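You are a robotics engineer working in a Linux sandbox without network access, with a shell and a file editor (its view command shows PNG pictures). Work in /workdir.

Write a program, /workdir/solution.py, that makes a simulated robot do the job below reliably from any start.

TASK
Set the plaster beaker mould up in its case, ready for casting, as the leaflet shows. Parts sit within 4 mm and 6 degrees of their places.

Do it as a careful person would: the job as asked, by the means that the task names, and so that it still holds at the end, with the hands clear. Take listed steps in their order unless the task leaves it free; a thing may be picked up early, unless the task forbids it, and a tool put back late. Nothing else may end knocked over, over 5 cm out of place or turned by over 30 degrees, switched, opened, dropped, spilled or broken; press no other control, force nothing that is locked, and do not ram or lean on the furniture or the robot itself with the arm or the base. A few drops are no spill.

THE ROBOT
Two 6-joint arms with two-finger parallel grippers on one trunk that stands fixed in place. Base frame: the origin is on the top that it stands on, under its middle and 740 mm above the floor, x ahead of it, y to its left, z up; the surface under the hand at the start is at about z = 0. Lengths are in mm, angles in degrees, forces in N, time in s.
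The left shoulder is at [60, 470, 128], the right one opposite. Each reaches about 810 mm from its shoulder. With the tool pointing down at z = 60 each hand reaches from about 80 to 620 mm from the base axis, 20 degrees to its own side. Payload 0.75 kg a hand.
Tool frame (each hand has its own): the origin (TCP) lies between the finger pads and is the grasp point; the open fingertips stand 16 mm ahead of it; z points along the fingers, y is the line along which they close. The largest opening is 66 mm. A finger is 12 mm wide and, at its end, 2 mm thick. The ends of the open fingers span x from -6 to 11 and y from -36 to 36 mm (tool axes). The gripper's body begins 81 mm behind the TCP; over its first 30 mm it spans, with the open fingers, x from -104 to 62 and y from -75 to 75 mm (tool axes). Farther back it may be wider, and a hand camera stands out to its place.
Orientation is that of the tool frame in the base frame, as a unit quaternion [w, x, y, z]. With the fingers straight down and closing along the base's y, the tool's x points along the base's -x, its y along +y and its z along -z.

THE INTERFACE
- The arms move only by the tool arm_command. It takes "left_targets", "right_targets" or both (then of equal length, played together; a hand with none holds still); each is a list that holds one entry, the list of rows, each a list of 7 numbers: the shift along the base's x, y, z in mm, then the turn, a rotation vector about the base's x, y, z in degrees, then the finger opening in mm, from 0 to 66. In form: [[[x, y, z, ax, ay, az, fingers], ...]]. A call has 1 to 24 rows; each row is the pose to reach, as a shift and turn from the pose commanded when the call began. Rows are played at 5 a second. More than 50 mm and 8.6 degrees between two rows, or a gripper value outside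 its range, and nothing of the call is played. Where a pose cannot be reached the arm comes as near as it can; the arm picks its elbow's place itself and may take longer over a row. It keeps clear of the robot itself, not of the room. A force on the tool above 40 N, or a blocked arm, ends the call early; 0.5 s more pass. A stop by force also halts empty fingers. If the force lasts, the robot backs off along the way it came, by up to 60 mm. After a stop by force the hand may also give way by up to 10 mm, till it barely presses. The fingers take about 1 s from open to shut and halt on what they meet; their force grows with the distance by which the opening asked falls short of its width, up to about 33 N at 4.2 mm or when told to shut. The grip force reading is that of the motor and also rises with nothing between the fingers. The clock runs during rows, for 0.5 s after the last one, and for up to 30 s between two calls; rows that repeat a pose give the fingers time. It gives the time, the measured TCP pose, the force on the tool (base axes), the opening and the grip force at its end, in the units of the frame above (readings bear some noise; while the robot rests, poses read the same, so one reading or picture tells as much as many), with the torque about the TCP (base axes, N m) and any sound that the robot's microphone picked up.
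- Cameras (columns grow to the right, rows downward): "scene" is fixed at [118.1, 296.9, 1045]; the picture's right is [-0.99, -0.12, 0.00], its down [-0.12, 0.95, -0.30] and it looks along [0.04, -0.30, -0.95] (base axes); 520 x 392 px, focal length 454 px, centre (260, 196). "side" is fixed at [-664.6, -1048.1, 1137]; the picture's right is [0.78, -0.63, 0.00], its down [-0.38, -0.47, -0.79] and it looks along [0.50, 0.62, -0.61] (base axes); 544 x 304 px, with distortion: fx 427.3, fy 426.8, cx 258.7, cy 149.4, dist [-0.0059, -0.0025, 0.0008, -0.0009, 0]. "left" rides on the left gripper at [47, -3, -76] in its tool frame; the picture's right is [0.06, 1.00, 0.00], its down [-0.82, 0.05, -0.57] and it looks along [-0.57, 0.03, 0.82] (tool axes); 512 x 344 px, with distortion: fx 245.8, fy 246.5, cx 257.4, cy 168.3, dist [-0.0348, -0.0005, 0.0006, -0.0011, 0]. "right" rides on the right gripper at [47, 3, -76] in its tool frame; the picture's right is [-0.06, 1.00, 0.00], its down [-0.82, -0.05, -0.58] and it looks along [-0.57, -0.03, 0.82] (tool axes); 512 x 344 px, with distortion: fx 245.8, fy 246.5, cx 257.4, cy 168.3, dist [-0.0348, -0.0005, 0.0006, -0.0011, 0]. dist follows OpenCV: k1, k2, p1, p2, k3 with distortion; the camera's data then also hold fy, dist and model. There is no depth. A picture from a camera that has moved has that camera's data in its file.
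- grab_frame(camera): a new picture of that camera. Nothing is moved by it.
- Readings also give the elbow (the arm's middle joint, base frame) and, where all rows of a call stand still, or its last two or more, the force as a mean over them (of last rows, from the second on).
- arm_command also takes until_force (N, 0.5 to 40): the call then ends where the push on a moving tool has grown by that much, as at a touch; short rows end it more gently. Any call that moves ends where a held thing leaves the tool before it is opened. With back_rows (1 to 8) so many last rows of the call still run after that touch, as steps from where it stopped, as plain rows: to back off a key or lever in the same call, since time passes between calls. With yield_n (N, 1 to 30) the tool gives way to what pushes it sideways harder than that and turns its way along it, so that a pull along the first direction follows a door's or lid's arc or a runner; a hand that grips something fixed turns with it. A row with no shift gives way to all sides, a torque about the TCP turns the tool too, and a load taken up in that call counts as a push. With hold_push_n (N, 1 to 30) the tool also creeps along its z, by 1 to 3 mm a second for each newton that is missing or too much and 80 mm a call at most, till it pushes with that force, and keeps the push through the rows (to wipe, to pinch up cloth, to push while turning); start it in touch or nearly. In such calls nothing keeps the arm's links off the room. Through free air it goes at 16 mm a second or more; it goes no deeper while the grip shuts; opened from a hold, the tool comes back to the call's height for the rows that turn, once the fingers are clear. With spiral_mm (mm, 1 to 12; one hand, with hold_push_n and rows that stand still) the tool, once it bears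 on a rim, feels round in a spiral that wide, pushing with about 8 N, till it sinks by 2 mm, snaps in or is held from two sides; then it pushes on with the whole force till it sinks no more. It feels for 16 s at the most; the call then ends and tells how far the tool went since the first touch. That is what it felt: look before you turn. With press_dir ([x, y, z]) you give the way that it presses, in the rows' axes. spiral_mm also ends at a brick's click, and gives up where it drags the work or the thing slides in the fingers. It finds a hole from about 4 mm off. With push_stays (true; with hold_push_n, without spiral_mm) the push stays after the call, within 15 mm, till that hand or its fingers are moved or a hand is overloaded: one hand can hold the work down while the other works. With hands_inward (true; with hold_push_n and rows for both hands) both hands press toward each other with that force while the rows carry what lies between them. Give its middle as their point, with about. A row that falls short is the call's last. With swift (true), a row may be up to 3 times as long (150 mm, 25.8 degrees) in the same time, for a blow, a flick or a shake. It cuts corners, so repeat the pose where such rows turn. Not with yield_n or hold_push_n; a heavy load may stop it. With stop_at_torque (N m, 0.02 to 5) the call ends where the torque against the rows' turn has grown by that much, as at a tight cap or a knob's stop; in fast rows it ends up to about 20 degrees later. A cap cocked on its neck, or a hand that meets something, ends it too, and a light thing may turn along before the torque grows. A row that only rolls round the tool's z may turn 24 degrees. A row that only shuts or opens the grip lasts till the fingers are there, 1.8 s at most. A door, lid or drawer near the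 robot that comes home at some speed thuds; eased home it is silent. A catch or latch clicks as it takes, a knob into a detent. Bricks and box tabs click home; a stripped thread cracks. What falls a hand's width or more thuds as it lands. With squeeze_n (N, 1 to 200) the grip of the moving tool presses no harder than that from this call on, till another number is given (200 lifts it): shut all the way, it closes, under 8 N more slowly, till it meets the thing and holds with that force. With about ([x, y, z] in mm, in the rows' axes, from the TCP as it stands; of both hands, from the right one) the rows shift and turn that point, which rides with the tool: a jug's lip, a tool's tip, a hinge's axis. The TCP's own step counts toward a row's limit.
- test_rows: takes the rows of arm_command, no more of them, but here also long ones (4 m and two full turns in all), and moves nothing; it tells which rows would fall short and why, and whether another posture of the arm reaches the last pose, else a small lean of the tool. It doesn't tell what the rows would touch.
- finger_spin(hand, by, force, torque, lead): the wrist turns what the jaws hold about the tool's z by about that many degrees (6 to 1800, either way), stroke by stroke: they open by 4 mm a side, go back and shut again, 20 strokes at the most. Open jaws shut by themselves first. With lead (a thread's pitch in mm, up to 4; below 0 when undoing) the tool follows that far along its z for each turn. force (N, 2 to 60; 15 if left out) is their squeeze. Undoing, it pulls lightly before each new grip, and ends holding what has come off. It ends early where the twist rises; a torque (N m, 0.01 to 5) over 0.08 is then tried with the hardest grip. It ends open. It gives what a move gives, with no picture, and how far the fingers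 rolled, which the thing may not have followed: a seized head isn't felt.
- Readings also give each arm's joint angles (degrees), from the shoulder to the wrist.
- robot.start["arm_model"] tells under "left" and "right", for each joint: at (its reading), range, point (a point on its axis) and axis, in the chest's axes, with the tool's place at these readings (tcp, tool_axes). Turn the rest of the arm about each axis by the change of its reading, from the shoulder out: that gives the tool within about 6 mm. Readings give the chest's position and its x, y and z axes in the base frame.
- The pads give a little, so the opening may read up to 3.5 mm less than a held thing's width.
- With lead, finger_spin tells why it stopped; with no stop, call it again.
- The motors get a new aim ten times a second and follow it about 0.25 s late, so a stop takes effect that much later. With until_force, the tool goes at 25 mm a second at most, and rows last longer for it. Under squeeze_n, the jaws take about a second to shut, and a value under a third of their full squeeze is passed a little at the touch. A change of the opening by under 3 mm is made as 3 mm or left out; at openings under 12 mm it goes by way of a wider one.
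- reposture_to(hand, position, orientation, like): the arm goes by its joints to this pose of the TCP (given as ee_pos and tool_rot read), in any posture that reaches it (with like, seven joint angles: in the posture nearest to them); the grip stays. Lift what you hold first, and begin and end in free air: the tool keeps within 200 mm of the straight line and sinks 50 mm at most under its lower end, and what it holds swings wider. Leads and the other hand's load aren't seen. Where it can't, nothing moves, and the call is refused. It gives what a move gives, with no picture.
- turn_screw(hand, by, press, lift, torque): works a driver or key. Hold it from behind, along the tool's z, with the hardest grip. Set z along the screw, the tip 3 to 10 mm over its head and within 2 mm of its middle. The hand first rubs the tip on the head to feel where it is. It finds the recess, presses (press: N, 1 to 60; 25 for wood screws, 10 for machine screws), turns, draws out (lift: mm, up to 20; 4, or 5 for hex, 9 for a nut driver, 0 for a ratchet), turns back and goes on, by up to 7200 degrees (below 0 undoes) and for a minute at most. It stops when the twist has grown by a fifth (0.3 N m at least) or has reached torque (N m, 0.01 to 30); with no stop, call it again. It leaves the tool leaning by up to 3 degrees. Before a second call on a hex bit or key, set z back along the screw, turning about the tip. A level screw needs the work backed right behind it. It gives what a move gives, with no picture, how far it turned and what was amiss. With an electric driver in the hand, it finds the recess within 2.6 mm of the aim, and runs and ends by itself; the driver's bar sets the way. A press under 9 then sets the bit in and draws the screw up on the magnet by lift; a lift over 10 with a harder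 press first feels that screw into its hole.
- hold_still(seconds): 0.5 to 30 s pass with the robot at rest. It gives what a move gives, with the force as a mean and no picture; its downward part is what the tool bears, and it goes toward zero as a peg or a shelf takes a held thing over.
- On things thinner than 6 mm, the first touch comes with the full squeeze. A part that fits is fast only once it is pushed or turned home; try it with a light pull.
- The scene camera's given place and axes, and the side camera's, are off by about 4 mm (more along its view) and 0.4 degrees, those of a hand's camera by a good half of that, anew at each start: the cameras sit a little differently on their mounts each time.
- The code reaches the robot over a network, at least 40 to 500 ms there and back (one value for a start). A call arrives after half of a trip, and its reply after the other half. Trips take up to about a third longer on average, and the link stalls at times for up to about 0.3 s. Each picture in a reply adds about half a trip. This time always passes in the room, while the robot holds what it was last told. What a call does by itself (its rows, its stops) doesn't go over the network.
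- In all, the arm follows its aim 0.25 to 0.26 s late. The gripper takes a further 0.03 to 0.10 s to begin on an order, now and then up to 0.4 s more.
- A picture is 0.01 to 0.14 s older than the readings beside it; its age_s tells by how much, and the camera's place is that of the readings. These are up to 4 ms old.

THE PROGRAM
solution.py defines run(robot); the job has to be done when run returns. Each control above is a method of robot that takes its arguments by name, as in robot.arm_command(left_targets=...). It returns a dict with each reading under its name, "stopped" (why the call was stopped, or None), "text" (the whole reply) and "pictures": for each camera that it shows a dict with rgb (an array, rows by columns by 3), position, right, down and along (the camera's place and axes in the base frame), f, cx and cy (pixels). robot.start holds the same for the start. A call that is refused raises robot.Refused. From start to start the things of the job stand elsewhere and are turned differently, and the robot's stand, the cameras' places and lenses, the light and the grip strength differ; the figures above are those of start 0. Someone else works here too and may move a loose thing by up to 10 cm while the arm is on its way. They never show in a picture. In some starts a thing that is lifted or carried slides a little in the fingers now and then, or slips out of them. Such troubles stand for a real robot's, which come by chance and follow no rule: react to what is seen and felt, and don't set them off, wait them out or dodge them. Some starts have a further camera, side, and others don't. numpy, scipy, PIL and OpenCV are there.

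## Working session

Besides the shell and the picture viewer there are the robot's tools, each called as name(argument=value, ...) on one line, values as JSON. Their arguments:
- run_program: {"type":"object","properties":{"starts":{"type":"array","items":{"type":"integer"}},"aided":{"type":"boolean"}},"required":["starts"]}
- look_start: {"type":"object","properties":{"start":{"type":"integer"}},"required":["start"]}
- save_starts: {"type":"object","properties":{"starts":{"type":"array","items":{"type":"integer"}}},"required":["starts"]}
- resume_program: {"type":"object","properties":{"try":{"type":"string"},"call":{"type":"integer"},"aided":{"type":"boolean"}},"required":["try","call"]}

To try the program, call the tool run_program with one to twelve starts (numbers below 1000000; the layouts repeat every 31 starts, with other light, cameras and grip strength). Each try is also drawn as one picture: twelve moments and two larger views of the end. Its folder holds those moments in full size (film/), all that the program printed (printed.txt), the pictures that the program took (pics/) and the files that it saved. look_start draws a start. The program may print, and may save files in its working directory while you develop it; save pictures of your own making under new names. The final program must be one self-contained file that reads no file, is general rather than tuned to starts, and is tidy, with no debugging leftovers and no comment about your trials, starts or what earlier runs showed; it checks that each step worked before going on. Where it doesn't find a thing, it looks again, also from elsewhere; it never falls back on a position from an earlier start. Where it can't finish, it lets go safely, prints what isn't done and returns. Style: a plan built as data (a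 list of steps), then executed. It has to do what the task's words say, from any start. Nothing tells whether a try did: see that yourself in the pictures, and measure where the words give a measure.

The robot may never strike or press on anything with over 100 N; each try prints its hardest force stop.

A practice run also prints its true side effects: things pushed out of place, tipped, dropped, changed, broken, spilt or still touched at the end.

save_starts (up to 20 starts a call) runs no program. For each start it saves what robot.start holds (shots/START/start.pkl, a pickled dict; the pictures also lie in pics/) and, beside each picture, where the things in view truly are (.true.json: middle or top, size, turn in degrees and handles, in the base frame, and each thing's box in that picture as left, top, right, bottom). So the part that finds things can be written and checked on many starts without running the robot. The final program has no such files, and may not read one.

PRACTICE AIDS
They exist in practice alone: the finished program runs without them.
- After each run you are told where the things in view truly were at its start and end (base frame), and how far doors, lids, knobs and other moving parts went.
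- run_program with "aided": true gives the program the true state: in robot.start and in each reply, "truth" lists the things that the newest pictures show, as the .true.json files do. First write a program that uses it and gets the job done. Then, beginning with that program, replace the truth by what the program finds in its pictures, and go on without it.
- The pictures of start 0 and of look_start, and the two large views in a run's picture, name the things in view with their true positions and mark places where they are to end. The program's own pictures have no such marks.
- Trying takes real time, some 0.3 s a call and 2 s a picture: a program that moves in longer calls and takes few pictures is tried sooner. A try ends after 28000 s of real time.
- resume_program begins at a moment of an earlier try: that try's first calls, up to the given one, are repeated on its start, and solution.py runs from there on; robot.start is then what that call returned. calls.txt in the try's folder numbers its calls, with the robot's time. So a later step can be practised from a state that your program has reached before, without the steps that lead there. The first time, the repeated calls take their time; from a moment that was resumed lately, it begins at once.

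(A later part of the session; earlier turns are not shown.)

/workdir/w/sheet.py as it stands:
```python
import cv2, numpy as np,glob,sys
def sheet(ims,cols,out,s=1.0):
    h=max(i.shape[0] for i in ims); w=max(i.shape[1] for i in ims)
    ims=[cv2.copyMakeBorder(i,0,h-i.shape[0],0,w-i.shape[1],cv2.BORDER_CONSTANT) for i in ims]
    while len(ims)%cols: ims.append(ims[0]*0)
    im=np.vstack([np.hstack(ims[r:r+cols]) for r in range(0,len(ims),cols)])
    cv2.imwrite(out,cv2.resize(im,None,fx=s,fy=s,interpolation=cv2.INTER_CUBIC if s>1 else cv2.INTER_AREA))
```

```bash
cd /workdir; ls -la . w runs start0 start0/pics; cat w/base.py; cat solution.py | tail -80
```

```text
.:
total 36
drwxr-xr-x  7 agent agent 4096 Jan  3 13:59 .
drwxr-xr-x 22 root  root  4096 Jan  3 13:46 ..
drwxr-xr-x  2 agent agent 4096 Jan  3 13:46 pics
drwxr-xr-x 10 agent agent 4096 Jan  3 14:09 runs
drwxr-xr-x 42 agent agent 4096 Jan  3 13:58 shots
-rw-r--r--  1 agent agent 5041 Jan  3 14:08 solution.py
drwxr-xr-x  3 agent agent 4096 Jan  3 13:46 start0
drwxr-xr-x  2 agent agent 4096 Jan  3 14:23 w

runs:
total 40
drwxr-xr-x 10 agent agent 4096 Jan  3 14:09 .
drwxr-xr-x  7 agent agent 4096 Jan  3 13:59 ..
drwxr-xr-x  3 agent agent 4096 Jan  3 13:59 003_start3
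drwxr-xr-x  4 agent agent 4096 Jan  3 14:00 004_start0
drwxr-xr-x  4 agent agent 4096 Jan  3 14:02 005_start9
drwxr-xr-x  4 agent agent 4096 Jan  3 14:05 006_start20
drwxr-xr-x  4 agent agent 4096 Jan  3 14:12 007_start1
drwxr-xr-x  4 agent agent 4096 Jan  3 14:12 007_start10
drwxr-xr-x  4 agent agent 4096 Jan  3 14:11 007_start15
drwxr-xr-x  4 agent agent 4096 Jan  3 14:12 007_start5

start0:
total 12
drwxr-xr-x 3 agent agent 4096 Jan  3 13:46 .
drwxr-xr-x 7 agent agent 4096 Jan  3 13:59 ..
drwxr-xr-x 2 agent agent 4096 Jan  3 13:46 pics

start0/pics:
total 1048
drwxr-xr-x 2 agent agent   4096 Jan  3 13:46 .
drwxr-xr-x 3 agent agent   4096 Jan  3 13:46 ..
-rw-r--r-- 1 agent agent    274 Jan  1  1970 000_left.json
-rw-r--r-- 1 agent agent 263186 Jan  1  1970 000_left.png
-rw-r--r-- 1 agent agent    277 Jan  1  1970 000_right.json
-rw-r--r-- 1 agent agent 254095 Jan  1  1970 000_right.png
-rw-r--r-- 1 agent agent    197 Jan  1  1970 000_scene.json
-rw-r--r-- 1 agent agent 287588 Jan  1  1970 000_scene.png
-rw-r--r-- 1 agent agent    278 Jan  1  1970 000_side.json
-rw-r--r-- 1 agent agent 230725 Jan  1  1970 000_side.png

w:
total 9256
drwxr-xr-x 2 agent agent    4096 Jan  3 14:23 .
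drwxr-xr-x 7 agent agent    4096 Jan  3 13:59 ..
-rw-r--r-- 1 agent agent    6202 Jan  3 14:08 Ts20.pkl
-rw-r--r-- 1 agent agent 2871243 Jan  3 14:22 a.png
-rw-r--r-- 1 agent agent 2953968 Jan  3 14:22 b.png
-rw-r--r-- 1 agent agent  904463 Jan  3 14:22 ba.pkl
-rw-r--r-- 1 agent agent    5129 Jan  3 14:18 ba.py
-rw-r--r-- 1 agent agent    3688 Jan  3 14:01 base.py
-rw-r--r-- 1 agent agent 2665011 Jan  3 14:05 c.png
-rw-r--r-- 1 agent agent    1398 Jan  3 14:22 par.json
-rw-r--r-- 1 agent agent     457 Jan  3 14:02 sheet.py
-rw-r--r-- 1 agent agent     698 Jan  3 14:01 t1.py
-rw-r--r-- 1 agent agent     503 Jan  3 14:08 t2.py
-rw-r--r-- 1 agent agent     758 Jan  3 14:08 t3.py
-rw-r--r-- 1 agent agent     604 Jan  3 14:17 t4.py
-rw-r--r-- 1 agent agent     288 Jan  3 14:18 t5.py
-rw-r--r-- 1 agent agent    1077 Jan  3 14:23 t6.py
-rw-r--r-- 1 agent agent     893 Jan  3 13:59 tab.py
-rw-r--r-- 1 agent agent   11134 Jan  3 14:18 vis.py
import numpy as np, cv2, pickle, os, sys
from scipy.spatial.transform import Rotation as Rot

def q2R(q): return Rot.from_quat([q[1],q[2],q[3],q[0]]).as_matrix()
def R2q(R):
    q=Rot.from_matrix(R).as_quat(); return [float(q[3]),float(q[0]),float(q[1]),float(q[2])]
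DOWN=np.diag([-1.,1,-1])
def Rz(a):
    c,s=np.cos(np.radians(a)),np.sin(np.radians(a)); return np.array([[c,-s,0],[s,c,0],[0,0,1.]])
def Ry(a):
    c,s=np.cos(np.radians(a)),np.sin(np.radians(a)); return np.array([[c,0,s],[0,1.,0],[-s,0,c]])
def Rx(a):
    c,s=np.cos(np.radians(a)),np.sin(np.radians(a)); return np.array([[1.,0,0],[0,c,-s],[0,s,c]])
SH={'left':np.array([60.,470,128]),'right':np.array([60.,-470,128])}
SG={'left':np.array([-1.,1,1,-1,1,-1]),'right':np.array([1.,1,1,1,1,1])}
LO=np.array([-175,-104,2,-175,-105,-175.]); HI=np.array([175,70,178,175,126,175.])
def joints(r,h):
    j=r[h+'_joint angles']; return np.array([j[0],j[1],j[3],j[4],j[5],j[6]])*SG[h]
def fk(h,q,full=False):
    R1=Rz(q[0]); R2=R1@Ry(q[1]); e=SH[h]+R2@[60,0,300]; R3=R2@Ry(q[2]); w=e+R3@[0,0,300]
    R4=R3@Rz(q[3]); R5=R4@Ry(q[4]); R6=R5@Rz(q[5]); p=w+R6@[0,0,199.8]
    if full: return p,R6,[SH[h],SH[h],e,w,w,w],[R1[:,2],R2[:,1],R3[:,1],R4[:,2],R5[:,1],R6[:,2]]
    return p,R6
def jac(h,q):
    p,R,P,A=fk(h,q,True)
    return np.array([np.r_[np.cross(a,p-o),a] for o,a in zip(P,A)]).T
def ik(h,p,R):
    w=p-R[:,2]*199.8-SH[h]
    q1=np.degrees(np.arctan2(w[1],w[0])); r=np.hypot(w[0],w[1]); d=np.hypot(r,w[2]); a=np.hypot(60,300); b=300
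    c=(d*d-a*a-b*b)/(2*a*b)
    if abs(c)>=1: return None
    g=np.arccos(c); q2=np.degrees(np.arctan2(r,w[2])-np.arctan2(b*np.sin(g),a+b*np.cos(g)))-11.3099; q3=np.degrees(g)+11.3099
    M=(Rz(q1)@Ry(q2+q3)).T@R
    q5=np.degrees(np.arccos(np.clip(M[2,2],-1,1))); q4=np.degrees(np.arctan2(M[1,2],M[0,2])); q6=np.degrees(np.arctan2(M[2,1],-M[2,0]))
    return np.array([q1,q2,q3,q4,q5,q6])
def ok(h,p,R,m=4):
    q=ik(h,np.array(p,float),R)
    return q is not None and (q>LO+m).all() and (q<HI-m).all() and q[2]>22 and abs(q[3])<100 and q[4]>10
CAMR={'left':None}
class Bot:
    def __init__(s,robot):
        s.r=robot; s.last=robot.start
        s.cmd={h:[np.array(robot.start[h+'_ee_pos'],float),q2R(robot.start[h+'_tool_rot']),66.] for h in('left','right')}
        s.log=[]; s.mlog=[]
    def send(s,h,path,w,**kw):
        while path:
            part,path=path[:24],path[24:]
            p0,R0,_=s.cmd[h]
            rows=[[float(x) for x in (*(p-p0),*Rot.from_matrix(R@R0.T).as_rotvec(degrees=True),w)] for p,R in part]
            s.last=s.r.arm_command(**{h+'_targets':[rows]},**kw)
            s.cmd[h]=[part[-1][0],part[-1][1],w]
            s.mlog.append((h,part,w,kw,{k:v for k,v in s.last.items() if k!='pictures'}))
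            if 'reach' in s.last['text'] or s.last['stopped']: print('!!!',s.last['text']); raise SystemExit
    def move(s,h,p=None,R=None,w=None,step=40,astep=8,hold=0,**kw):
        p0,R0,w0=s.cmd[h]
        p=p0 if p is None else np.array(p,float); R=R0 if R is None else R; w=w0 if w is None else w
        q0,q1=ik(h,p0,R0),ik(h,p,R)
        n=int(max(1,np.ceil(np.linalg.norm(p-p0)/step)))
        while True:
            path=[fk(h,q0+(q1-q0)*(i+1)/n) for i in range(n)]
            pp=[(p0,R0)]+path
            if all(np.linalg.norm(a[0]-b[0])<=step and Rot.from_matrix(a[1]@b[1].T).magnitude()<np.radians(astep) for a,b in zip(pp,pp[1:])): break
            n+=1
        s.send(h,path+[path[-1]]*hold,w,**kw)
        return s.last
    def pic(s,c,tag=''):
        r=s.r.grab_frame(camera=c); s.log.append((tag,c,r,{k:v for k,v in s.last.items() if k!='pictures'})); return r
    def save(s): pickle.dump((s.log,s.mlog),open('log.pkl','wb'))
SH={'left':np.array([60.,470,128]),'right':np.array([60.,-470,128])}
SG={'left':np.array([-1.,1,1,-1,1,-1]),'right':np.array([1.,1,1,1,1,1])}
LO=np.array([-175,-104,2,-175,-105,-175.]); HI=np.array([175,70,178,175,126,175.])
def joints(r,h):
    j=r[h+'_joint angles']; return np.array([j[0],j[1],j[3],j[4],j[5],j[6]])*SG[h]
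def fk(h,q,full=False):
    R1=Rz(q[0]); R2=R1@Ry(q[1]); e=SH[h]+R2@[60,0,300]; R3=R2@Ry(q[2]); w=e+R3@[0,0,300]
    R4=R3@Rz(q[3]); R5=R4@Ry(q[4]); R6=R5@Rz(q[5]); p=w+R6@[0,0,199.8]
    if full: return p,R6,[SH[h],SH[h],e,w,w,w],[R1[:,2],R2[:,1],R3[:,1],R4[:,2],R5[:,1],R6[:,2]]
    return p,R6
def jac(h,q):
    p,R,P,A=fk(h,q,True)
    return np.array([np.r_[np.cross(a,p-o),a] for o,a in zip(P,A)]).T
def ik(h,p,R):
    w=p-R[:,2]*199.8-SH[h]
    q1=np.degrees(np.arctan2(w[1],w[0])); r=np.hypot(w[0],w[1]); d=np.hypot(r,w[2]); a=np.hypot(60,300); b=300
    c=(d*d-a*a-b*b)/(2*a*b)
    if abs(c)>=1: return None
    g=np.arccos(c); q2=np.degrees(np.arctan2(r,w[2])-np.arctan2(b*np.sin(g),a+b*np.cos(g)))-11.3099; q3=np.degrees(g)+11.3099
    M=(Rz(q1)@Ry(q2+q3)).T@R
    q5=np.degrees(np.arccos(np.clip(M[2,2],-1,1))); q4=np.degrees(np.arctan2(M[1,2],M[0,2])); q6=np.degrees(np.arctan2(M[2,1],-M[2,0]))
    return np.array([q1,q2,q3,q4,q5,q6])
def ok(h,p,R,m=4):
    q=ik(h,np.array(p,float),R)
    return q is not None and (q>LO+m).all() and (q<HI-m).all() and q[2]>22 and abs(q[3])<100 and q[4]>10
CAMR={'left':None}
class Bot:
    def __init__(s,robot):
        s.r=robot; s.last=robot.start
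        s.cmd={h:[np.array(robot.start[h+'_ee_pos'],float),q2R(robot.start[h+'_tool_rot']),66.] for h in('left','right')}
        s.log=[]; s.mlog=[]
    def send(s,h,path,w,**kw):
        while path:
            part,path=path[:24],path[24:]
            p0,R0,_=s.cmd[h]
            rows=[[float(x) for x in (*(p-p0),*Rot.from_matrix(R@R0.T).as_rotvec(degrees=True),w)] for p,R in part]
            s.last=s.r.arm_command(**{h+'_targets':[rows]},**kw)
            s.cmd[h]=[part[-1][0],part[-1][1],w]
            s.mlog.append((h,part,w,kw,{k:v for k,v in s.last.items() if k!='pictures'}))
            if 'reach' in s.last['text'] or s.last['stopped']: print('!!!',s.last['text']); raise SystemExit
    def move(s,h,p=None,R=None,w=None,step=40,astep=8,hold=0,**kw):
        p0,R0,w0=s.cmd[h]
        p=p0 if p is None else np.array(p,float); R=R0 if R is None else R; w=w0 if w is None else w
        q0,q1=ik(h,p0,R0),ik(h,p,R)
        n=int(max(1,np.ceil(np.linalg.norm(p-p0)/step)))
        while True:
            path=[fk(h,q0+(q1-q0)*(i+1)/n) for i in range(n)]
            pp=[(p0,R0)]+path
            if all(np.linalg.norm(a[0]-b[0])<=step and Rot.from_matrix(a[1]@b[1].T).magnitude()<np.radians(astep) for a,b in zip(pp,pp[1:])): break
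            n+=1
        s.send(h,path+[path[-1]]*hold,w,**kw)
        return s.last
    def pic(s,c,tag=''):
        r=s.r.grab_frame(camera=c); s.log.append((tag,c,r,{k:v for k,v in s.last.items() if k!='pictures'})); return r
    def save(s): pickle.dump((s.log,s.mlog),open('log.pkl','wb'))
CP=np.array([47.,0,-76]); 
def look(tgt,yaw,tilt,dist,ang=15,roll=0):
    R=Rz(yaw)@Rx(roll)@Ry(-tilt)@DOWN
    d=np.array([-np.sin(np.radians(ang)),0,np.cos(np.radians(ang))])
    return np.array(tgt)-R@(CP+d*dist),R
def run(robot):
    b=Bot(robot)
    T=[t for t in robot.start['truth'] if t['name']!='leaflet']
    rng=np.random.default_rng(int(abs(T[0]['centre'][0])))
    b.move('right',[250,-500,300],DOWN)
    b.move('left',[250,500,300],DOWN)
    b.pic('scene')
    for h in('left','right'):
        n=0
        while n<22:
            t=T[rng.integers(len(T))] if n%2 else [t for t in T if t['name']=='mould case'][0]
            az=np.degrees(np.arctan2(*(np.array(t['centre'])-SH[h])[[1,0]]))
            p,R=look(t['centre'],az+rng.uniform(-120,120),rng.uniform(-15,35),rng.uniform(200,330),rng.uniform(12,22),rng.uniform(-15,15))
            if not ok(h,p,R,10) or p[2]<150 or np.hypot(p[0],p[1])<220 or p[0]>400 or p[0]<100 or np.hypot(*(p-SH[h])[:2])<230 or p[1]*np.sign(SH[h][1])<-150: continue
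            q0,q1=ik(h,*b.cmd[h][:2]),ik(h,p,R)
            P=np.array([fk(h,q0+(q1-q0)*s)[0] for s in np.linspace(0,1,10)])
            if P[:,2].min()<145 or np.hypot(P[:,0],P[:,1]).min()<200: continue
            b.move(h,p,R,hold=2); b.pic(h,(t['name'],t['centre'],t['yaw'])); n+=1
        b.move(h,[250,SH[h][1],300],DOWN)
    b.save()
```

```bash
cd /workdir; cat w/vis.py; cat w/par.json; cat w/t6.py
```

```text
exec(open('/workdir/w/base.py').read())
exec(open('/workdir/w/sheet.py').read())
from scipy import ndimage as ndi
def T_(R=np.eye(3),p=(0,0,0)):
    T=np.eye(4); T[:3,:3]=R; T[:3,3]=p; return T
def inv(T): return T_(T[:3,:3].T,-T[:3,:3].T@T[:3,3])
def ap(T,P): return np.asarray(P)@T[:3,:3].T+T[:3,3]
def rv2R(v): return cv2.Rodrigues(np.radians(np.asarray(v,float)))[0]
def R2rv(R): return np.degrees(Rot.from_matrix(R).as_rotvec())
def twist(x): return T_(rv2R(x[3:]),x[:3])
def planar(x,y,a,z=0): return T_(Rz(a),(x,y,z))
class Mesh:
    def __init__(s,*lofts):
        V=[];F=[];n0=0
        for rings,cap in lofts:
            rings=np.asarray(rings,float); m,n=rings.shape[:2]; idx=n0+np.arange(m*n).reshape(m,n); n0+=m*n
            V.append(rings.reshape(-1,3))
            quads=[(idx[i%m,k],idx[i%m,(k+1)%n],idx[(i+1)%m,(k+1)%n],idx[(i+1)%m,k]) for i in range(m-1 if cap else m) for k in range(n)]
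            if cap:
                for k in range(n//2-1):
                    quads+=[(idx[-1,k],idx[-1,k+1],idx[-1,n-2-k],idx[-1,n-1-k]),(idx[0,n-1-k],idx[0,n-2-k],idx[0,k+1],idx[0,k])]
            F+=quads
        s.V=V=np.vstack(V); s.Q=Q=np.array(F)
        N=np.cross(V[Q[:,2]]-V[Q[:,0]],V[Q[:,3]]-V[Q[:,1]]); s.N=N/np.maximum(np.linalg.norm(N,axis=1),1e-9)[:,None]
        s.tri=np.vstack([Q[:,[0,1,2]],Q[:,[0,2,3]]])
        d={}
        for f,q in enumerate(F):
            for k in range(4): d.setdefault(tuple(sorted((q[k],q[(k+1)%4]))),[]).append(f)
        E=np.array([(*k,*v) for k,v in d.items() if len(v)==2])
        c=(s.N[E[:,2]]*s.N[E[:,3]]).sum(1); s.E=E[c<0.9999]; s.sharp=c[c<0.9999]<0.8
        if hasattr(s,'drop'): pass
def ring(xy,z): return np.c_[xy,np.full(len(xy),z)]
def circle(r,n=32,c=(0,0)): a=np.arange(n)*2*np.pi/n; return np.c_[np.cos(a),np.sin(a)]*r+c
def rect(a,b,c=(0,0)): return np.array([[a,-b],[a,b],[-a,b],[-a,-b]])+c
def rsq(a,r,n=32):
    k=n//4; out=[]
    for i in range(4):
        t=np.radians(90*i+np.linspace(0,90,k)); c=np.array([[1,1],[-1,1],[-1,-1],[1,-1]][i])*(a-r)
        out.append(c+r*np.c_[np.cos(t),np.sin(t)])
    return np.vstack(out)
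def lathe(prof,n=32,c=(0,0)): return [ring(circle(r,n,c),z) for r,z in prof]
def side(a=51.5,b=47.5,h1=68,h2=84,r0=26,r1=30,kx=25,ky=38,kr0=5.5,kr1=3,kh=7,g=0.):
    def sec(a,r,z):
        t=np.radians(np.linspace(-45,-135,9)); I=np.c_[np.cos(t),np.sin(t)]*r; I[:,0]*=1-g/(r*.707)
        return ring(np.vstack([np.c_[np.linspace(-a+g,a-g,9),np.full(9,-a)],I]),z)
    rm=r0+(r1-r0)*h1/h2
    m=Mesh(([sec(a,r0,0),sec(a,rm,h1),sec(b,rm+1e-3,h1),sec(b,r1,h2)],1),*[(lathe([(kr0,h2-.01),(kr1,h2+kh)],12,(x,-ky)),1) for x in(-kx,kx)])
    A,B=m.V[m.E[:,0]],m.V[m.E[:,1]]; k=~((abs(A[:,2]-h1)<.01)&(abs(B[:,2]-h1)<.01)&(np.maximum(A[:,1],B[:,1])>-40)); m.E=m.E[k]; m.sharp=m.sharp[k]
    return m
def collar(a=47.5,w=47.5,h=24,r0=19,r1=20,g=0.):
    def sec(r,z):
        t=np.radians(np.linspace(0,-180,17)); I=np.vstack([[a,-g],np.c_[np.cos(t)*r,np.sin(t)*(r-g)-g],[-a,-g]])
        O=np.c_[np.r_[-a,np.linspace(-r,r,17),a],np.full(19,-w)]
        return ring(np.vstack([O,I]),z)
    return Mesh(([sec(r0,0),sec(r1,h)],1))
def foot(r=25,rp=17,hp=7,h1=22,r2=20.5,r3=19,h=26):
    return Mesh((lathe([(rp,0),(rp,hp),(r,hp),(r,h1),(r2,h1),(r3,h)]),1))
def cup(R=28.5,R1=26,rs=18.5,rs0=18,hs=16,h=50,ri=25,rb=15.5,ri1=22.5,hi1=22,hi0=16):
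    return Mesh((lathe([(rs0,0),(rs,hs),(R1,hs),(R,h),(ri,h),(ri1,hi1),(rb,hi0),(rb,0)]),0))
def band(a=54,b=48,h=32,L=84,t=6,z0=6,z1=30):
    return Mesh(([ring(rect(a,a),0),ring(rect(a,a),h),ring(rect(b,b),h),ring(rect(b,b),0)],0),*[([ring(rect((L-a)/2,t,(k*(L+a)/2,0)),z) for z in(z0,z1)],1) for k in(-1,1)])
def case(a=88,h=62,p1=56,p0=52.5,hc=54,hf=16,rr=19,rr0=18,hr=8,rc=3,a0=88):
    t=np.radians((np.arange(32)+.5)*360/32); cir=np.c_[np.cos(t),np.sin(t)]
    return Mesh(([ring(rsq(a0,rc),0),ring(rsq(a,rc),h),ring(rsq(p1,.01),h),ring(rsq(p0,.01),hc),ring(rsq(p0,.01),hf),ring(cir*rr,hf),ring(cir*rr0,hr)],1))
class View:
    def __init__(s,pic):
        s.T=T_(Rot.from_matrix(np.array([pic['right'],pic['down'],pic['along']]).T).as_matrix(),pic['position'])
        s.f=np.array([pic['f'],pic.get('fy',pic['f'])]); s.c=np.array([pic['cx'],pic['cy']])-.5
        rgb=np.ascontiguousarray(pic['rgb'],np.float32); s.h,s.w=rgb.shape[:2]; s.valid=np.ones((s.h,s.w),bool)
        if 'dist' in pic:
            K=np.array([[s.f[0],0,s.c[0]],[0,s.f[1],s.c[1]],[0,0,1]])
            mx,my=cv2.initUndistortRectifyMap(K,np.array(pic['dist'],float),None,K,(s.w,s.h),cv2.CV_32FC1)
            rgb=cv2.remap(rgb,mx,my,cv2.INTER_CUBIC,borderMode=cv2.BORDER_REPLICATE)
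        s.rgb=np.clip(rgb,0,255); s.sm=cv2.GaussianBlur(s.rgb,(0,0),.7)
    def px(s,P): return P[...,:2]/np.maximum(P[...,2:],1)*s.f+s.c
def hidden(P,items,tol=1.0):
    """P in camera frame; items: (mesh, camera<-object)"""
    out=np.zeros(len(P),bool); u=P[:,:2]/P[:,2:]
    for m,T in items:
        V=ap(T,m.V); t=V[m.tri]; n=np.cross(t[:,1]-t[:,0],t[:,2]-t[:,0]); d=(n*t[:,0]).sum(1)
        k=(d<-1e-6)&(t[:,:,2].min(1)>5)
        if not k.any(): continue
        t,n,d=t[k],n[k],d[k]; q=t[:,:,:2]/t[:,:,2:]
        sel=np.flatnonzero(~out&(u>=q.min((0,1))).all(1)&(u<=q.max((0,1))).all(1))
        if not len(sel): continue
        U=np.c_[u[sel],np.ones(len(sel))]
        ins=np.ones((len(sel),len(t)),bool)
        for i in range(3): ins&=U@np.cross(t[:,i],t[:,(i+1)%3]).T<=0
        z=d/np.minimum(U@n.T,-1e-9)
        out[sel]=(ins&(z<P[sel,2:]-tol)).any(1)
    return out
def samples(m,T,view,gap=3.):
    """edge idx, fraction, silhouette flag"""
    V=ap(T,m.V); front=(m.N@T[:3,:3].T*V[m.Q[:,0]]).sum(1)<0
    a,b=front[m.E[:,2]],front[m.E[:,3]]
    k=np.flatnonzero(((a!=b)|(m.sharp&a))&(V[m.E[:,0],2]>10)&(V[m.E[:,1],2]>10))
    L=np.minimum(np.linalg.norm(view.px(V[m.E[k,0]])-view.px(V[m.E[k,1]]),axis=1),900)/gap
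    cum=np.r_[0,np.cumsum(L)]; at=np.arange(.5,cum[-1],1.); i=np.searchsorted(cum,at)-1
    return k[i],(at-cum[i])/L[i],(a!=b)[k[i]]
def epts(m,e,t):
    A,B=m.V[m.E[e,0]],m.V[m.E[e,1]]; D=B-A
    return A+D*t[:,None],D/np.maximum(np.linalg.norm(D,axis=1),1e-9)[:,None]
def measure(view,u,n,reach):
    """offset along n of the best edge and its strength"""
    s=np.arange(-reach-1,reach+1.01,.5); t=np.c_[-n[:,1],n[:,0]]
    prof=0
    for k in(-1.2,0,1.2):
        g=(u[:,None]+n[:,None]*s[None,:,None]+t[:,None]*k).astype(np.float32)
        prof=prof+cv2.remap(view.sm,g[...,0],g[...,1],cv2.INTER_LINEAR,borderMode=cv2.BORDER_REPLICATE)/3
    G=np.linalg.norm(prof[:,2:]-prof[:,:-2],axis=2)/1.73; s=s[1:-1]
    peak=(G[:,1:-1]>=G[:,:-2])&(G[:,1:-1]>G[:,2:])
    sc=peak*np.sqrt(G[:,1:-1])*np.exp(-.5*(s[1:-1]/(.6*reach))**2); j=sc.argmax(1)+1; i=np.arange(len(u))
    a,b,c=G[i,j-1],G[i,j],G[i,j+1]
    return s[j]+.25*np.clip((a-c)/np.minimum(a-2*b+c,-1e-6),-1,1),b*(sc.max(1)>0)
def dark(view):
    g=cv2.GaussianBlur(view.rgb,(0,0),1.2); d=(g.max(2)<48)
    n,l=cv2.connectedComponents(d.astype(np.uint8)); keep=[k for k in set(l[-60:].ravel()) if k]
    return cv2.dilate(np.isin(l,keep).astype(np.uint8),np.ones((9,9)))>0
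def collect(view,items,reach,mask=None,which=None):
    out=[]
    for i,(m,T) in enumerate(items):
        if which is not None and i not in which: continue
        e,t,sil=samples(m,T,view)
        if not len(e): continue
        P,D=epts(m,e,t); Pc=ap(T,P); u=view.px(Pc); d=view.px(ap(T,P+D*.1))-u; d/=np.maximum(np.linalg.norm(d,axis=1),1e-9)[:,None]
        k=(u>3).all(1)&(u<[view.w-4,view.h-4]).all(1)
        if mask is not None: k[k]=~mask[u[k,1].round().astype(int),u[k,0].round().astype(int)]
        if k.any(): k[k]=~hidden(Pc[k],items)
        if not k.any(): continue
        n=np.c_[d[k,1],-d[k,0]]; off,g=measure(view,u[k],n,reach)
        out.append(dict(i=i,e=e[k],t=t[k],P=P[k],n=n,u=u[k],m=u[k]+n*off[:,None],g=g,sil=sil[k],off=off))
    return out
def draw(view,items,s=3,mask=None,col=(0,0,255)):
    im=cv2.resize(view.rgb[...,::-1].astype(np.uint8),None,fx=s,fy=s,interpolation=cv2.INTER_CUBIC)
    for o in collect(view,items,2,mask):
        for u in o['u']: cv2.circle(im,tuple(((u+.5)*s-.5).round().astype(int).tolist()),1,col,-1)
    return im
MODELS={'side piece':side,'collar half':collar,'foot piece':foot,'filling cup':cup,'mould band':band,'mould case':case}
def truth_pose(t):
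    off={'side piece':35.,'collar half':23.75}.get(t['name'],0)
    return planar(*t['centre'][:2],t['yaw'])@T_(p=(0,off,0))
def edge_maps(view,blur):
    gx,gy=[cv2.Sobel(view.sm,cv2.CV_32F,*k,ksize=3)/8 for k in((1,0),(0,1))]
    xx,xy,yy=(gx*gx).mean(2),(gx*gy).mean(2),(gy*gy).mean(2); out=[]
    for a in np.arange(12)*np.pi/12:
        c,s=np.cos(a),np.sin(a); al=c*c*xx+2*c*s*xy+s*s*yy
        g=np.sqrt(np.maximum(al-6*(xx+yy-al),0)); g=np.minimum(g/10,1)
        out.append(cv2.GaussianBlur(cv2.dilate(g,np.ones((3,3))),(0,0),blur))
    return np.array(out)
def best_shift(view,obs,rng,mask):
    E=edge_maps(view,2.); E[:,mask]=.3; E=np.pad(E,((0,0),(rng,rng),(rng,rng)),constant_values=.3)
    u=np.vstack([o['u'] for o in obs]).round().astype(int); n=np.vstack([o['n'] for o in obs])
    b=np.round(np.arctan2(n[:,1],n[:,0])/np.pi*12).astype(int)%12
    S=np.zeros((2*rng+1,2*rng+1),np.float32)
    for (x,y),k in zip(u,b): S+=E[k,y:y+2*rng+1,x:x+2*rng+1]
    y,x=np.unravel_index(S.argmax(),S.shape); return np.array([x,y])-rng
def rows(view,Pc,n):
    """d(offset along n)/dPc"""
    z=Pc[:,2:]; a=n*view.f/z
    return np.c_[a,-(a*Pc[:,:2]).sum(1,keepdims=True)/z]
def align(view,world,T,mask,coarse=40,sig=(6,6,6,3,3,3),reaches=(12,9,7,5,4,3,2.5,2,2)):
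    T0=T.copy()
    if coarse:
        obs=collect(view,[(m,inv(T)@W) for m,W in world],2,mask)
        sh=best_shift(view,obs,coarse,mask)
        for o in obs: o['m']=o['u']+sh; o['g']=o['g']*0+20
    for it,reach in enumerate(((30,) if coarse else ())+tuple(reaches)):
        if it or not coarse: obs=collect(view,[(m,inv(T)@W) for m,W in world],reach,mask)
        Pw=np.vstack([ap(world[o['i']][1],o['P']) for o in obs]); n=np.vstack([o['n'] for o in obs]); mm=np.vstack([o['m'] for o in obs]); g=np.concatenate([o['g'] for o in obs])
        for _ in range(3):
            Pc=ap(inv(T),Pw); r=((view.px(Pc)-mm)*n).sum(1); A=rows(view,Pc,n)
            J=-np.c_[A,np.radians(np.cross(Pc,A))]
            w=np.minimum(g/12,1)**2/(1+(r/(reach/4))**2)/(reach/2)**2
            D=inv(T0)@T; x=np.r_[D[:3,3],R2rv(D[:3,:3])]; Pi=np.diag(1/np.array(sig,float)**2)
            H=J.T@(J*w[:,None])+Pi
            T=T@twist(-np.linalg.solve(H,J.T@(w*r)+Pi@x))
    return T,np.linalg.inv(H),np.mean((abs(r)<.8)&(g>3))
def case(a=88,h=62,p1=56,p0=52.5,hc=54,hf=16,rr=19,rr0=18,hr=8,rc=4,a0=88,re=4):
    t=np.radians((np.arange(32)+.5)*360/32); cir=np.c_[np.cos(t),np.sin(t)]
    edge=[ring(rsq(a-re*(1-np.cos(t)),max(rc-re*(1-np.cos(t)),.02)),h-re*(1-np.sin(t))) for t in np.radians([0,22.5,45,67.5,90])]
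    low=[ring(rsq(a0-re*(1-np.cos(t)),max(rc-re*(1-np.cos(t)),.02)),re*(1-np.sin(t))) for t in np.radians([90,60,30,0])]
    return Mesh(([*low,*edge,ring(rsq(p1,.01),h),ring(rsq(p0,.01),hc),ring(rsq(p0,.01),hf),ring(cir*rr,hf),ring(cir*rr0,hr)],1))
MODELS['mould case']=case
{"side piece": {"a": 51.91287164330104, "b": 47.65096727447705, "h1": 65.2826775605314, "h2": 84.67038792668365, "r0": 25.474307260993314, "r1": 32.72547527312241, "kx": 24.03961713735698, "ky": 39.89702763758133, "kr0": 5.157952260301635, "kr1": 2.7006116055036014, "kh": 6.143797983166045, "g": 0.0}, "collar half": {"a": 47.67814635450455, "w": 47.46700788905452, "h": 24.0, "r0": 20.514249543548747, "r1": 20.42869600836446, "g": -0.019677461707883842}, "foot piece": {"r": 25.34182322849338, "rp": 14.1428690116284, "hp": 7.979247850870664, "h1": 21.06154899312103, "r2": 19.162019665437747, "r3": 19.196254436589786, "h": 26.0}, "filling cup": {"R": 28.73374856000441, "R1": 25.13176492299926, "rs": 18.838848867191015, "rs0": 18.51413746155906, "hs": 13.237983057218619, "h": 50.0, "ri": 25.19552426593718, "rb": 16.453007003666254, "ri1": 23.10542463130717, "hi1": 21.620175920787755, "hi0": 15.683292341343575}, "mould band": {"a": 53.87743307148064, "b": 48.75830920126701, "h": 32.0, "L": 83.46819653723027, "t": 6.62820284953462, "z0": 9.427488674846224, "z1": 31.208966321095254}, "mould case": {"a": 87.80481758440631, "h": 62.0, "p1": 52.9377092491763, "p0": 54.25490751442379, "hc": 54.220692557741614, "hf": 27.066303042556903, "rr": 17.391812553390526, "rr0": 23.023347216449324, "hr": 8.490486344955098, "rc": 4.084748051712418, "a0": 87.56877922865876, "re": 2.887536431655508}}exec(open('w/vis.py').read())
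np.set_printoptions(precision=2,suppress=True,linewidth=220,sign=' ',floatmode='fixed')
Ts,Os,V=pickle.load(open('w/ba.pkl','rb'))
# nominal mount
for c in('left','right'):
  for run in sorted({x['run'] for x in V}):
    g=[x for x in V if x['run']==run and x['c']==c]
    Ms=[inv(T_(q2R(x['l'][c+'_tool_rot']),x['l'][c+'_ee_pos']))@x['T0'] for x in g]
    print(c,run,np.mean([m[:3,3] for m in Ms],0),np.std([m[:3,3] for m in Ms],0),np.mean([R2rv(m[:3,:3]) for m in Ms],0),np.std([R2rv(m[:3,:3]) for m in Ms],0))
for run in ('007_start1','007_start15'):
  for c in('left','right'):
    g=[x for x in V if x['run']==run and x['c']==c]; print(run,c)
    for x in g:
        E=x['T']@inv(x['T0']); p=np.array(x['l'][c+'_ee_pos']); R=q2R(x['l'][c+'_tool_rot']); q=joints(x['l'],c); rv=R2rv(E[:3,:3]); dp=ap(E,p)-p
        A=Rz(q[0]); J=jac(c,q); dq=np.degrees(np.linalg.solve(J,np.r_[dp,np.radians(rv)]))
        print(np.round(q).astype(int),'dp',A.T@dp,'rv',A.T@rv,'tool',R.T@rv,'dq',dq,round(x['q'],2),np.sqrt(np.diag(x['C']))[3:].max().round(2))
```

View /workdir/start0/pics/000_scene.png

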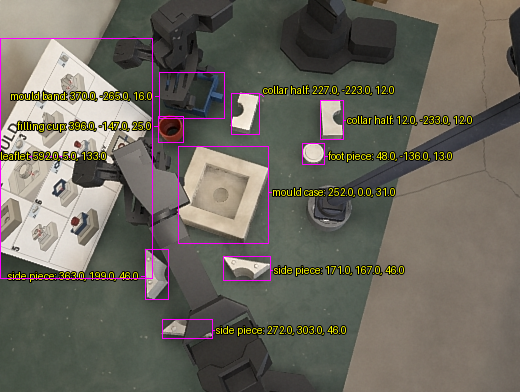

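```bash
cd /workdir; cat w/sheet.py; cat w/ba.py; ls runs/007_start1/pics | head -60; cat shots/0/pics/000_scene.true.json | head -c 2500
```

```text
import cv2, numpy as np,glob,sys
def sheet(ims,cols,out,s=1.0):
    h=max(i.shape[0] for i in ims); w=max(i.shape[1] for i in ims)
    ims=[cv2.copyMakeBorder(i,0,h-i.shape[0],0,w-i.shape[1],cv2.BORDER_CONSTANT) for i in ims]
    while len(ims)%cols: ims.append(ims[0]*0)
    im=np.vstack([np.hstack(ims[r:r+cols]) for r in range(0,len(ims),cols)])
    cv2.imwrite(out,cv2.resize(im,None,fx=s,fy=s,interpolation=cv2.INTER_CUBIC if s>1 else cv2.INTER_AREA))
exec(open('w/vis.py').read())
import inspect,json,time
import scipy.sparse as sp, scipy.sparse.linalg as spl
np.set_printoptions(precision=2,suppress=True,linewidth=220)
runs=['006_start20','007_start1','007_start5','007_start10','007_start15']
PAR={k:{n:float(p.default) for n,p in inspect.signature(f).parameters.items()} for k,f in MODELS.items()}
if os.path.exists('w/par.json'):
    for k,v in json.load(open('w/par.json')).items(): PAR[k].update({a:b for a,b in v.items() if a in PAR[k]})
PAR0={k:dict(v) for k,v in PAR.items()}
FIX={'side piece':['g'],'collar half':['h'],'foot piece':['h'],'filling cup':['h'],'mould band':['h'],'mould case':['h']}
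views=[];objs=[]
for ri,run in enumerate(runs):
    log,ml=pickle.load(open(f'runs/{run}/log.pkl','rb'))
    tr=[t for t in {tuple(t['centre']):t for _,c,r,l in log for t in r['truth']}.values() if t['name'] in MODELS]
    o0=len(objs); objs+=[dict(name=t['name'],T=truth_pose(t),T0=truth_pose(t)) for t in tr]
    vs=[dict(v=View(r['pictures'][c]),c=c,run=run,objs=list(range(o0,len(objs))),l=l) for t,c,r,l in log if c!='scene']
    for c in('left','right'):
        m=np.mean([x['v'].rgb.max(2)<60 for x in vs if x['c']==c],0)>.6; m=cv2.dilate(m.astype(np.uint8),np.ones((7,7)))>0
        for x in vs:
            if x['c']==c: x['mask']=m
    for x in vs: x['v'].rgb=x['v'].rgb.astype(np.uint8)
    views+=vs
M={k:f(**PAR[k]) for k,f in MODELS.items()}
def world(x): return [(M[objs[i]['name']],objs[i]['T']) for i in x['objs']]
if os.path.exists('w/ba.pkl') and 'fresh' not in sys.argv:
    Ts,Os=pickle.load(open('w/ba.pkl','rb'))[:2]
    for x,T in zip(views,Ts): x['T']=T
    for o,T in zip(objs,Os): o['T']=T
else:
    for x in views: x['T'],C,x['q']=align(x['v'],world(x),x['v'].T,x['mask'])
    for run in runs:
        for c in('left','right'):
            g=[x for x in views if x['run']==run and x['c']==c]
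            rv=np.median([R2rv(x['T'][:3,:3]@x['v'].T[:3,:3].T) for x in g],0); dp=np.median([x['T'][:3,3]-x['v'].T[:3,3] for x in g],0)
            print(run,c,rv,dp)
            for x in g:
                T,C,q=align(x['v'],world(x),T_(rv2R(rv)@x['v'].T[:3,:3],x['v'].T[:3,3]+dp),x['mask'],25,sig=(4,4,4,1.5,1.5,1.5))
                if q>x['q']: x['T'],x['q']=T,q
keys=[(k,n) for k in PAR for n in PAR[k] if n not in FIX[k]]
for it,reach in enumerate((4,4,3,3,2.5,2.5,2,2)):
    dV={(k,n):(MODELS[k](**{**PAR[k],n:PAR[k][n]+.01}).V-M[k].V)/.01 for k,n in keys}
    N=len(keys)+3*len(objs)+6*len(views); H=np.zeros((N,N)); b=np.zeros(N); allr=[]
    for vi,x in enumerate(views):
        v=x['v']; Ti=inv(x['T']); W=world(x); obs=collect(v,[(m,Ti@T) for m,T in W],reach,x['mask']); good=[]
        for o in obs:
            oi=x['objs'][o['i']]; name=objs[oi]['name']; m,To=W[o['i']]; Tc=Ti@To; Pc=ap(Tc,o['P']); A=rows(v,Pc,o['n']); Ao=A@Tc[:3,:3]; r=-o['off']
            ks=[i for i,k in enumerate(keys) if k[0]==name]
            Js=np.array([(Ao*(dV[keys[i]][m.E[o['e'],0]]*(1-o['t'][:,None])+dV[keys[i]][m.E[o['e'],1]]*o['t'][:,None])).sum(1) for i in ks]).T
            J=np.c_[Js,Ao[:,:2],np.radians(np.cross(o['P'],Ao)[:,2]),-A,-np.radians(np.cross(Pc,A))]
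            idx=np.r_[ks,len(keys)+3*oi+np.arange(3),len(keys)+3*len(objs)+6*vi+np.arange(6)]
            w=np.minimum(o['g']/12,1)**2/(1+(r/(reach/4))**2)/(reach/2)**2
            H[np.ix_(idx,idx)]+=J.T@(J*w[:,None]); b[idx]+=J.T@(w*r); good+=list((abs(r)<.8)[o['g']>6]); allr+=list(r[o['g']>12])
        x['q']=np.mean(good); x['n']=len(good)
        i=len(keys)+3*len(objs)+6*vi; D=inv(v.T)@x['T']; Pi=1/np.array([8,8,8,4,4,4.])**2
        H[range(i,i+6),range(i,i+6)]+=Pi; b[i:i+6]+=Pi*np.r_[D[:3,3],R2rv(D[:3,:3])]
    for oi,o in enumerate(objs):
        i=len(keys)+3*oi; D=inv(o['T0'])@o['T']; Pi=1/np.array([.3,.3,.3])**2
        H[range(i,i+3),range(i,i+3)]+=Pi; b[i:i+3]+=Pi*np.r_[D[:2,3],R2rv(D[:3,:3])[2]]
    for i,(k,n) in enumerate(keys): H[i,i]+=1; b[i]+=(PAR[k][n]-PAR0[k][n])
    C=np.linalg.inv(H); d=-C@b
    for i,(k,n) in enumerate(keys): PAR[k][n]+=d[i]
    for oi,o in enumerate(objs): o['T']=o['T']@planar(*d[len(keys)+3*oi:][:3])
    for vi,x in enumerate(views): i=len(keys)+3*len(objs)+6*vi; x['T']=x['T']@twist(d[i:i+6]); x['C']=C[i:i+6,i:i+6]
    M={k:f(**PAR[k]) for k,f in MODELS.items()}
    print(it,np.median(np.abs(allr)),np.mean([x['q'] for x in views]))
for k in PAR: print(k,' '.join(f"{n}={v:.2f}"+(f"({np.sqrt(C[keys.index((k,n))][keys.index((k,n))]):.2f})" if (k,n) in keys else '') for n,v in PAR[k].items()))
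print(np.round([x['q'] for x in views],2))
json.dump(PAR,open('w/par.json','w'))
pickle.dump(([x['T'] for x in views],[o['T'] for o in objs],[dict(run=x['run'],c=x['c'],l=x['l'],T=x['T'],T0=x['v'].T,C=x['C'],q=x['q'],n=x['n']) for x in views]),open('w/ba.pkl','wb'))
sel=[5,11,12,13,14,15,18,24,28,30,32,34,60,62,63,100,120,150]
sheet([draw(views[i]['v'],[(m,inv(views[i]['T'])@T) for m,T in world(views[i])],3,views[i]['mask'])[:600,300:1200] for i in sel[:6]],2,'w/a.png',1)
sheet([draw(views[i]['v'],[(m,inv(views[i]['T'])@T) for m,T in world(views[i])],3,views[i]['mask'])[:600,300:1200] for i in sel[6:12]],2,'w/b.png',1)
000_left.json
000_left.png
000_right.json
000_right.png
000_scene.json
000_scene.png
000_side.json
000_side.png
004_scene.json
004_scene.png
006_left.json
006_left.png
009_left.json
009_left.png
011_left.json
011_left.png
013_left.json
013_left.png
016_left.json
016_left.png
018_left.json
018_left.png
021_left.json
021_left.png
023_left.json
023_left.png
026_left.json
026_left.png
028_left.json
028_left.png
031_left.json
031_left.png
035_left.json
035_left.png
037_left.json
037_left.png
040_left.json
040_left.png
044_left.json
044_left.png
048_left.json
048_left.png
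051_left.json
051_left.png
053_left.json
053_left.png
056_left.json
056_left.png
058_left.json
058_left.png
061_left.json
061_left.png
063_left.json
063_left.png
067_right.json
067_right.png
070_right.json
070_right.png
072_right.json
072_right.png
{"time_s": 0.0, "things": [{"name": "foot piece", "centre": [48.0, -136.0, 13.0], "size": [50.0, 50.0, 26.0], "yaw": -174.0, "tilt": 0, "foot_top_z": [0.0, 26.0], "box": [302, 143, 324, 164]}, {"name": "side piece", "centre": [272.0, 303.0, 46.0], "size": [103.0, 33.0, 91.0], "yaw": -177.0, "tilt": 0, "foot_top_z": [0.0, 91.0], "box": [162, 319, 212, 338]}, {"name": "side piece", "centre": [363.0, 199.0, 46.0], "size": [103.0, 33.0, 91.0], "yaw": 104.0, "tilt": 0, "foot_top_z": [0.0, 91.0], "box": [145, 249, 168, 299]}, {"name": "side piece", "centre": [415.0, -14.0, 46.0], "size": [103.0, 33.0, 91.0], "yaw": -23.0, "tilt": 0, "foot_top_z": [0.0, 91.0]}, {"name": "side piece", "centre": [171.0, 167.0, 46.0], "size": [103.0, 33.0, 91.0], "yaw": -2.0, "tilt": 0, "foot_top_z": [0.0, 91.0], "box": [223, 256, 270, 280]}, {"name": "collar half", "centre": [227.0, -223.0, 12.0], "size": [95.0, 47.0, 24.0], "yaw": -97.0, "tilt": 0, "foot_top_z": [0.0, 24.0], "box": [231, 93, 259, 134]}, {"name": "collar half", "centre": [12.0, -233.0, 12.0], "size": [95.0, 47.0, 24.0], "yaw": 98.0, "tilt": 0, "foot_top_z": [0.0, 24.0], "box": [320, 100, 343, 139]}, {"name": "mould band", "centre": [370.0, -265.0, 16.0], "size": [168.0, 108.0, 32.0], "yaw": 171.0, "tilt": 0, "foot_top_z": [0.0, 32.0], "box": [159, 72, 224, 118]}, {"name": "filling cup", "centre": [396.0, -147.0, 25.0], "size": [57.0, 57.0, 50.0], "yaw": -105.0, "tilt": 0, "foot_top_z": [0.0, 50.0], "box": [158, 116, 183, 142]}, {"name": "mould case", "centre": [252.0, 0.0, 31.0], "size":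 [176.0, 176.0, 62.0], "yaw": -101.0, "tilt": 0, "foot_top_z": [0.0, 62.0], "box": [178, 146, 268, 243]}, {"name": "leaflet", "centre": [592.0, 5.0, 133.0], "size": [420.0, 193.0, 265.0], "yaw": -101.0, "tilt": 0, "foot_top_z": [0.0, 265.0], "box": [0, 38, 152, 278]}]}
```

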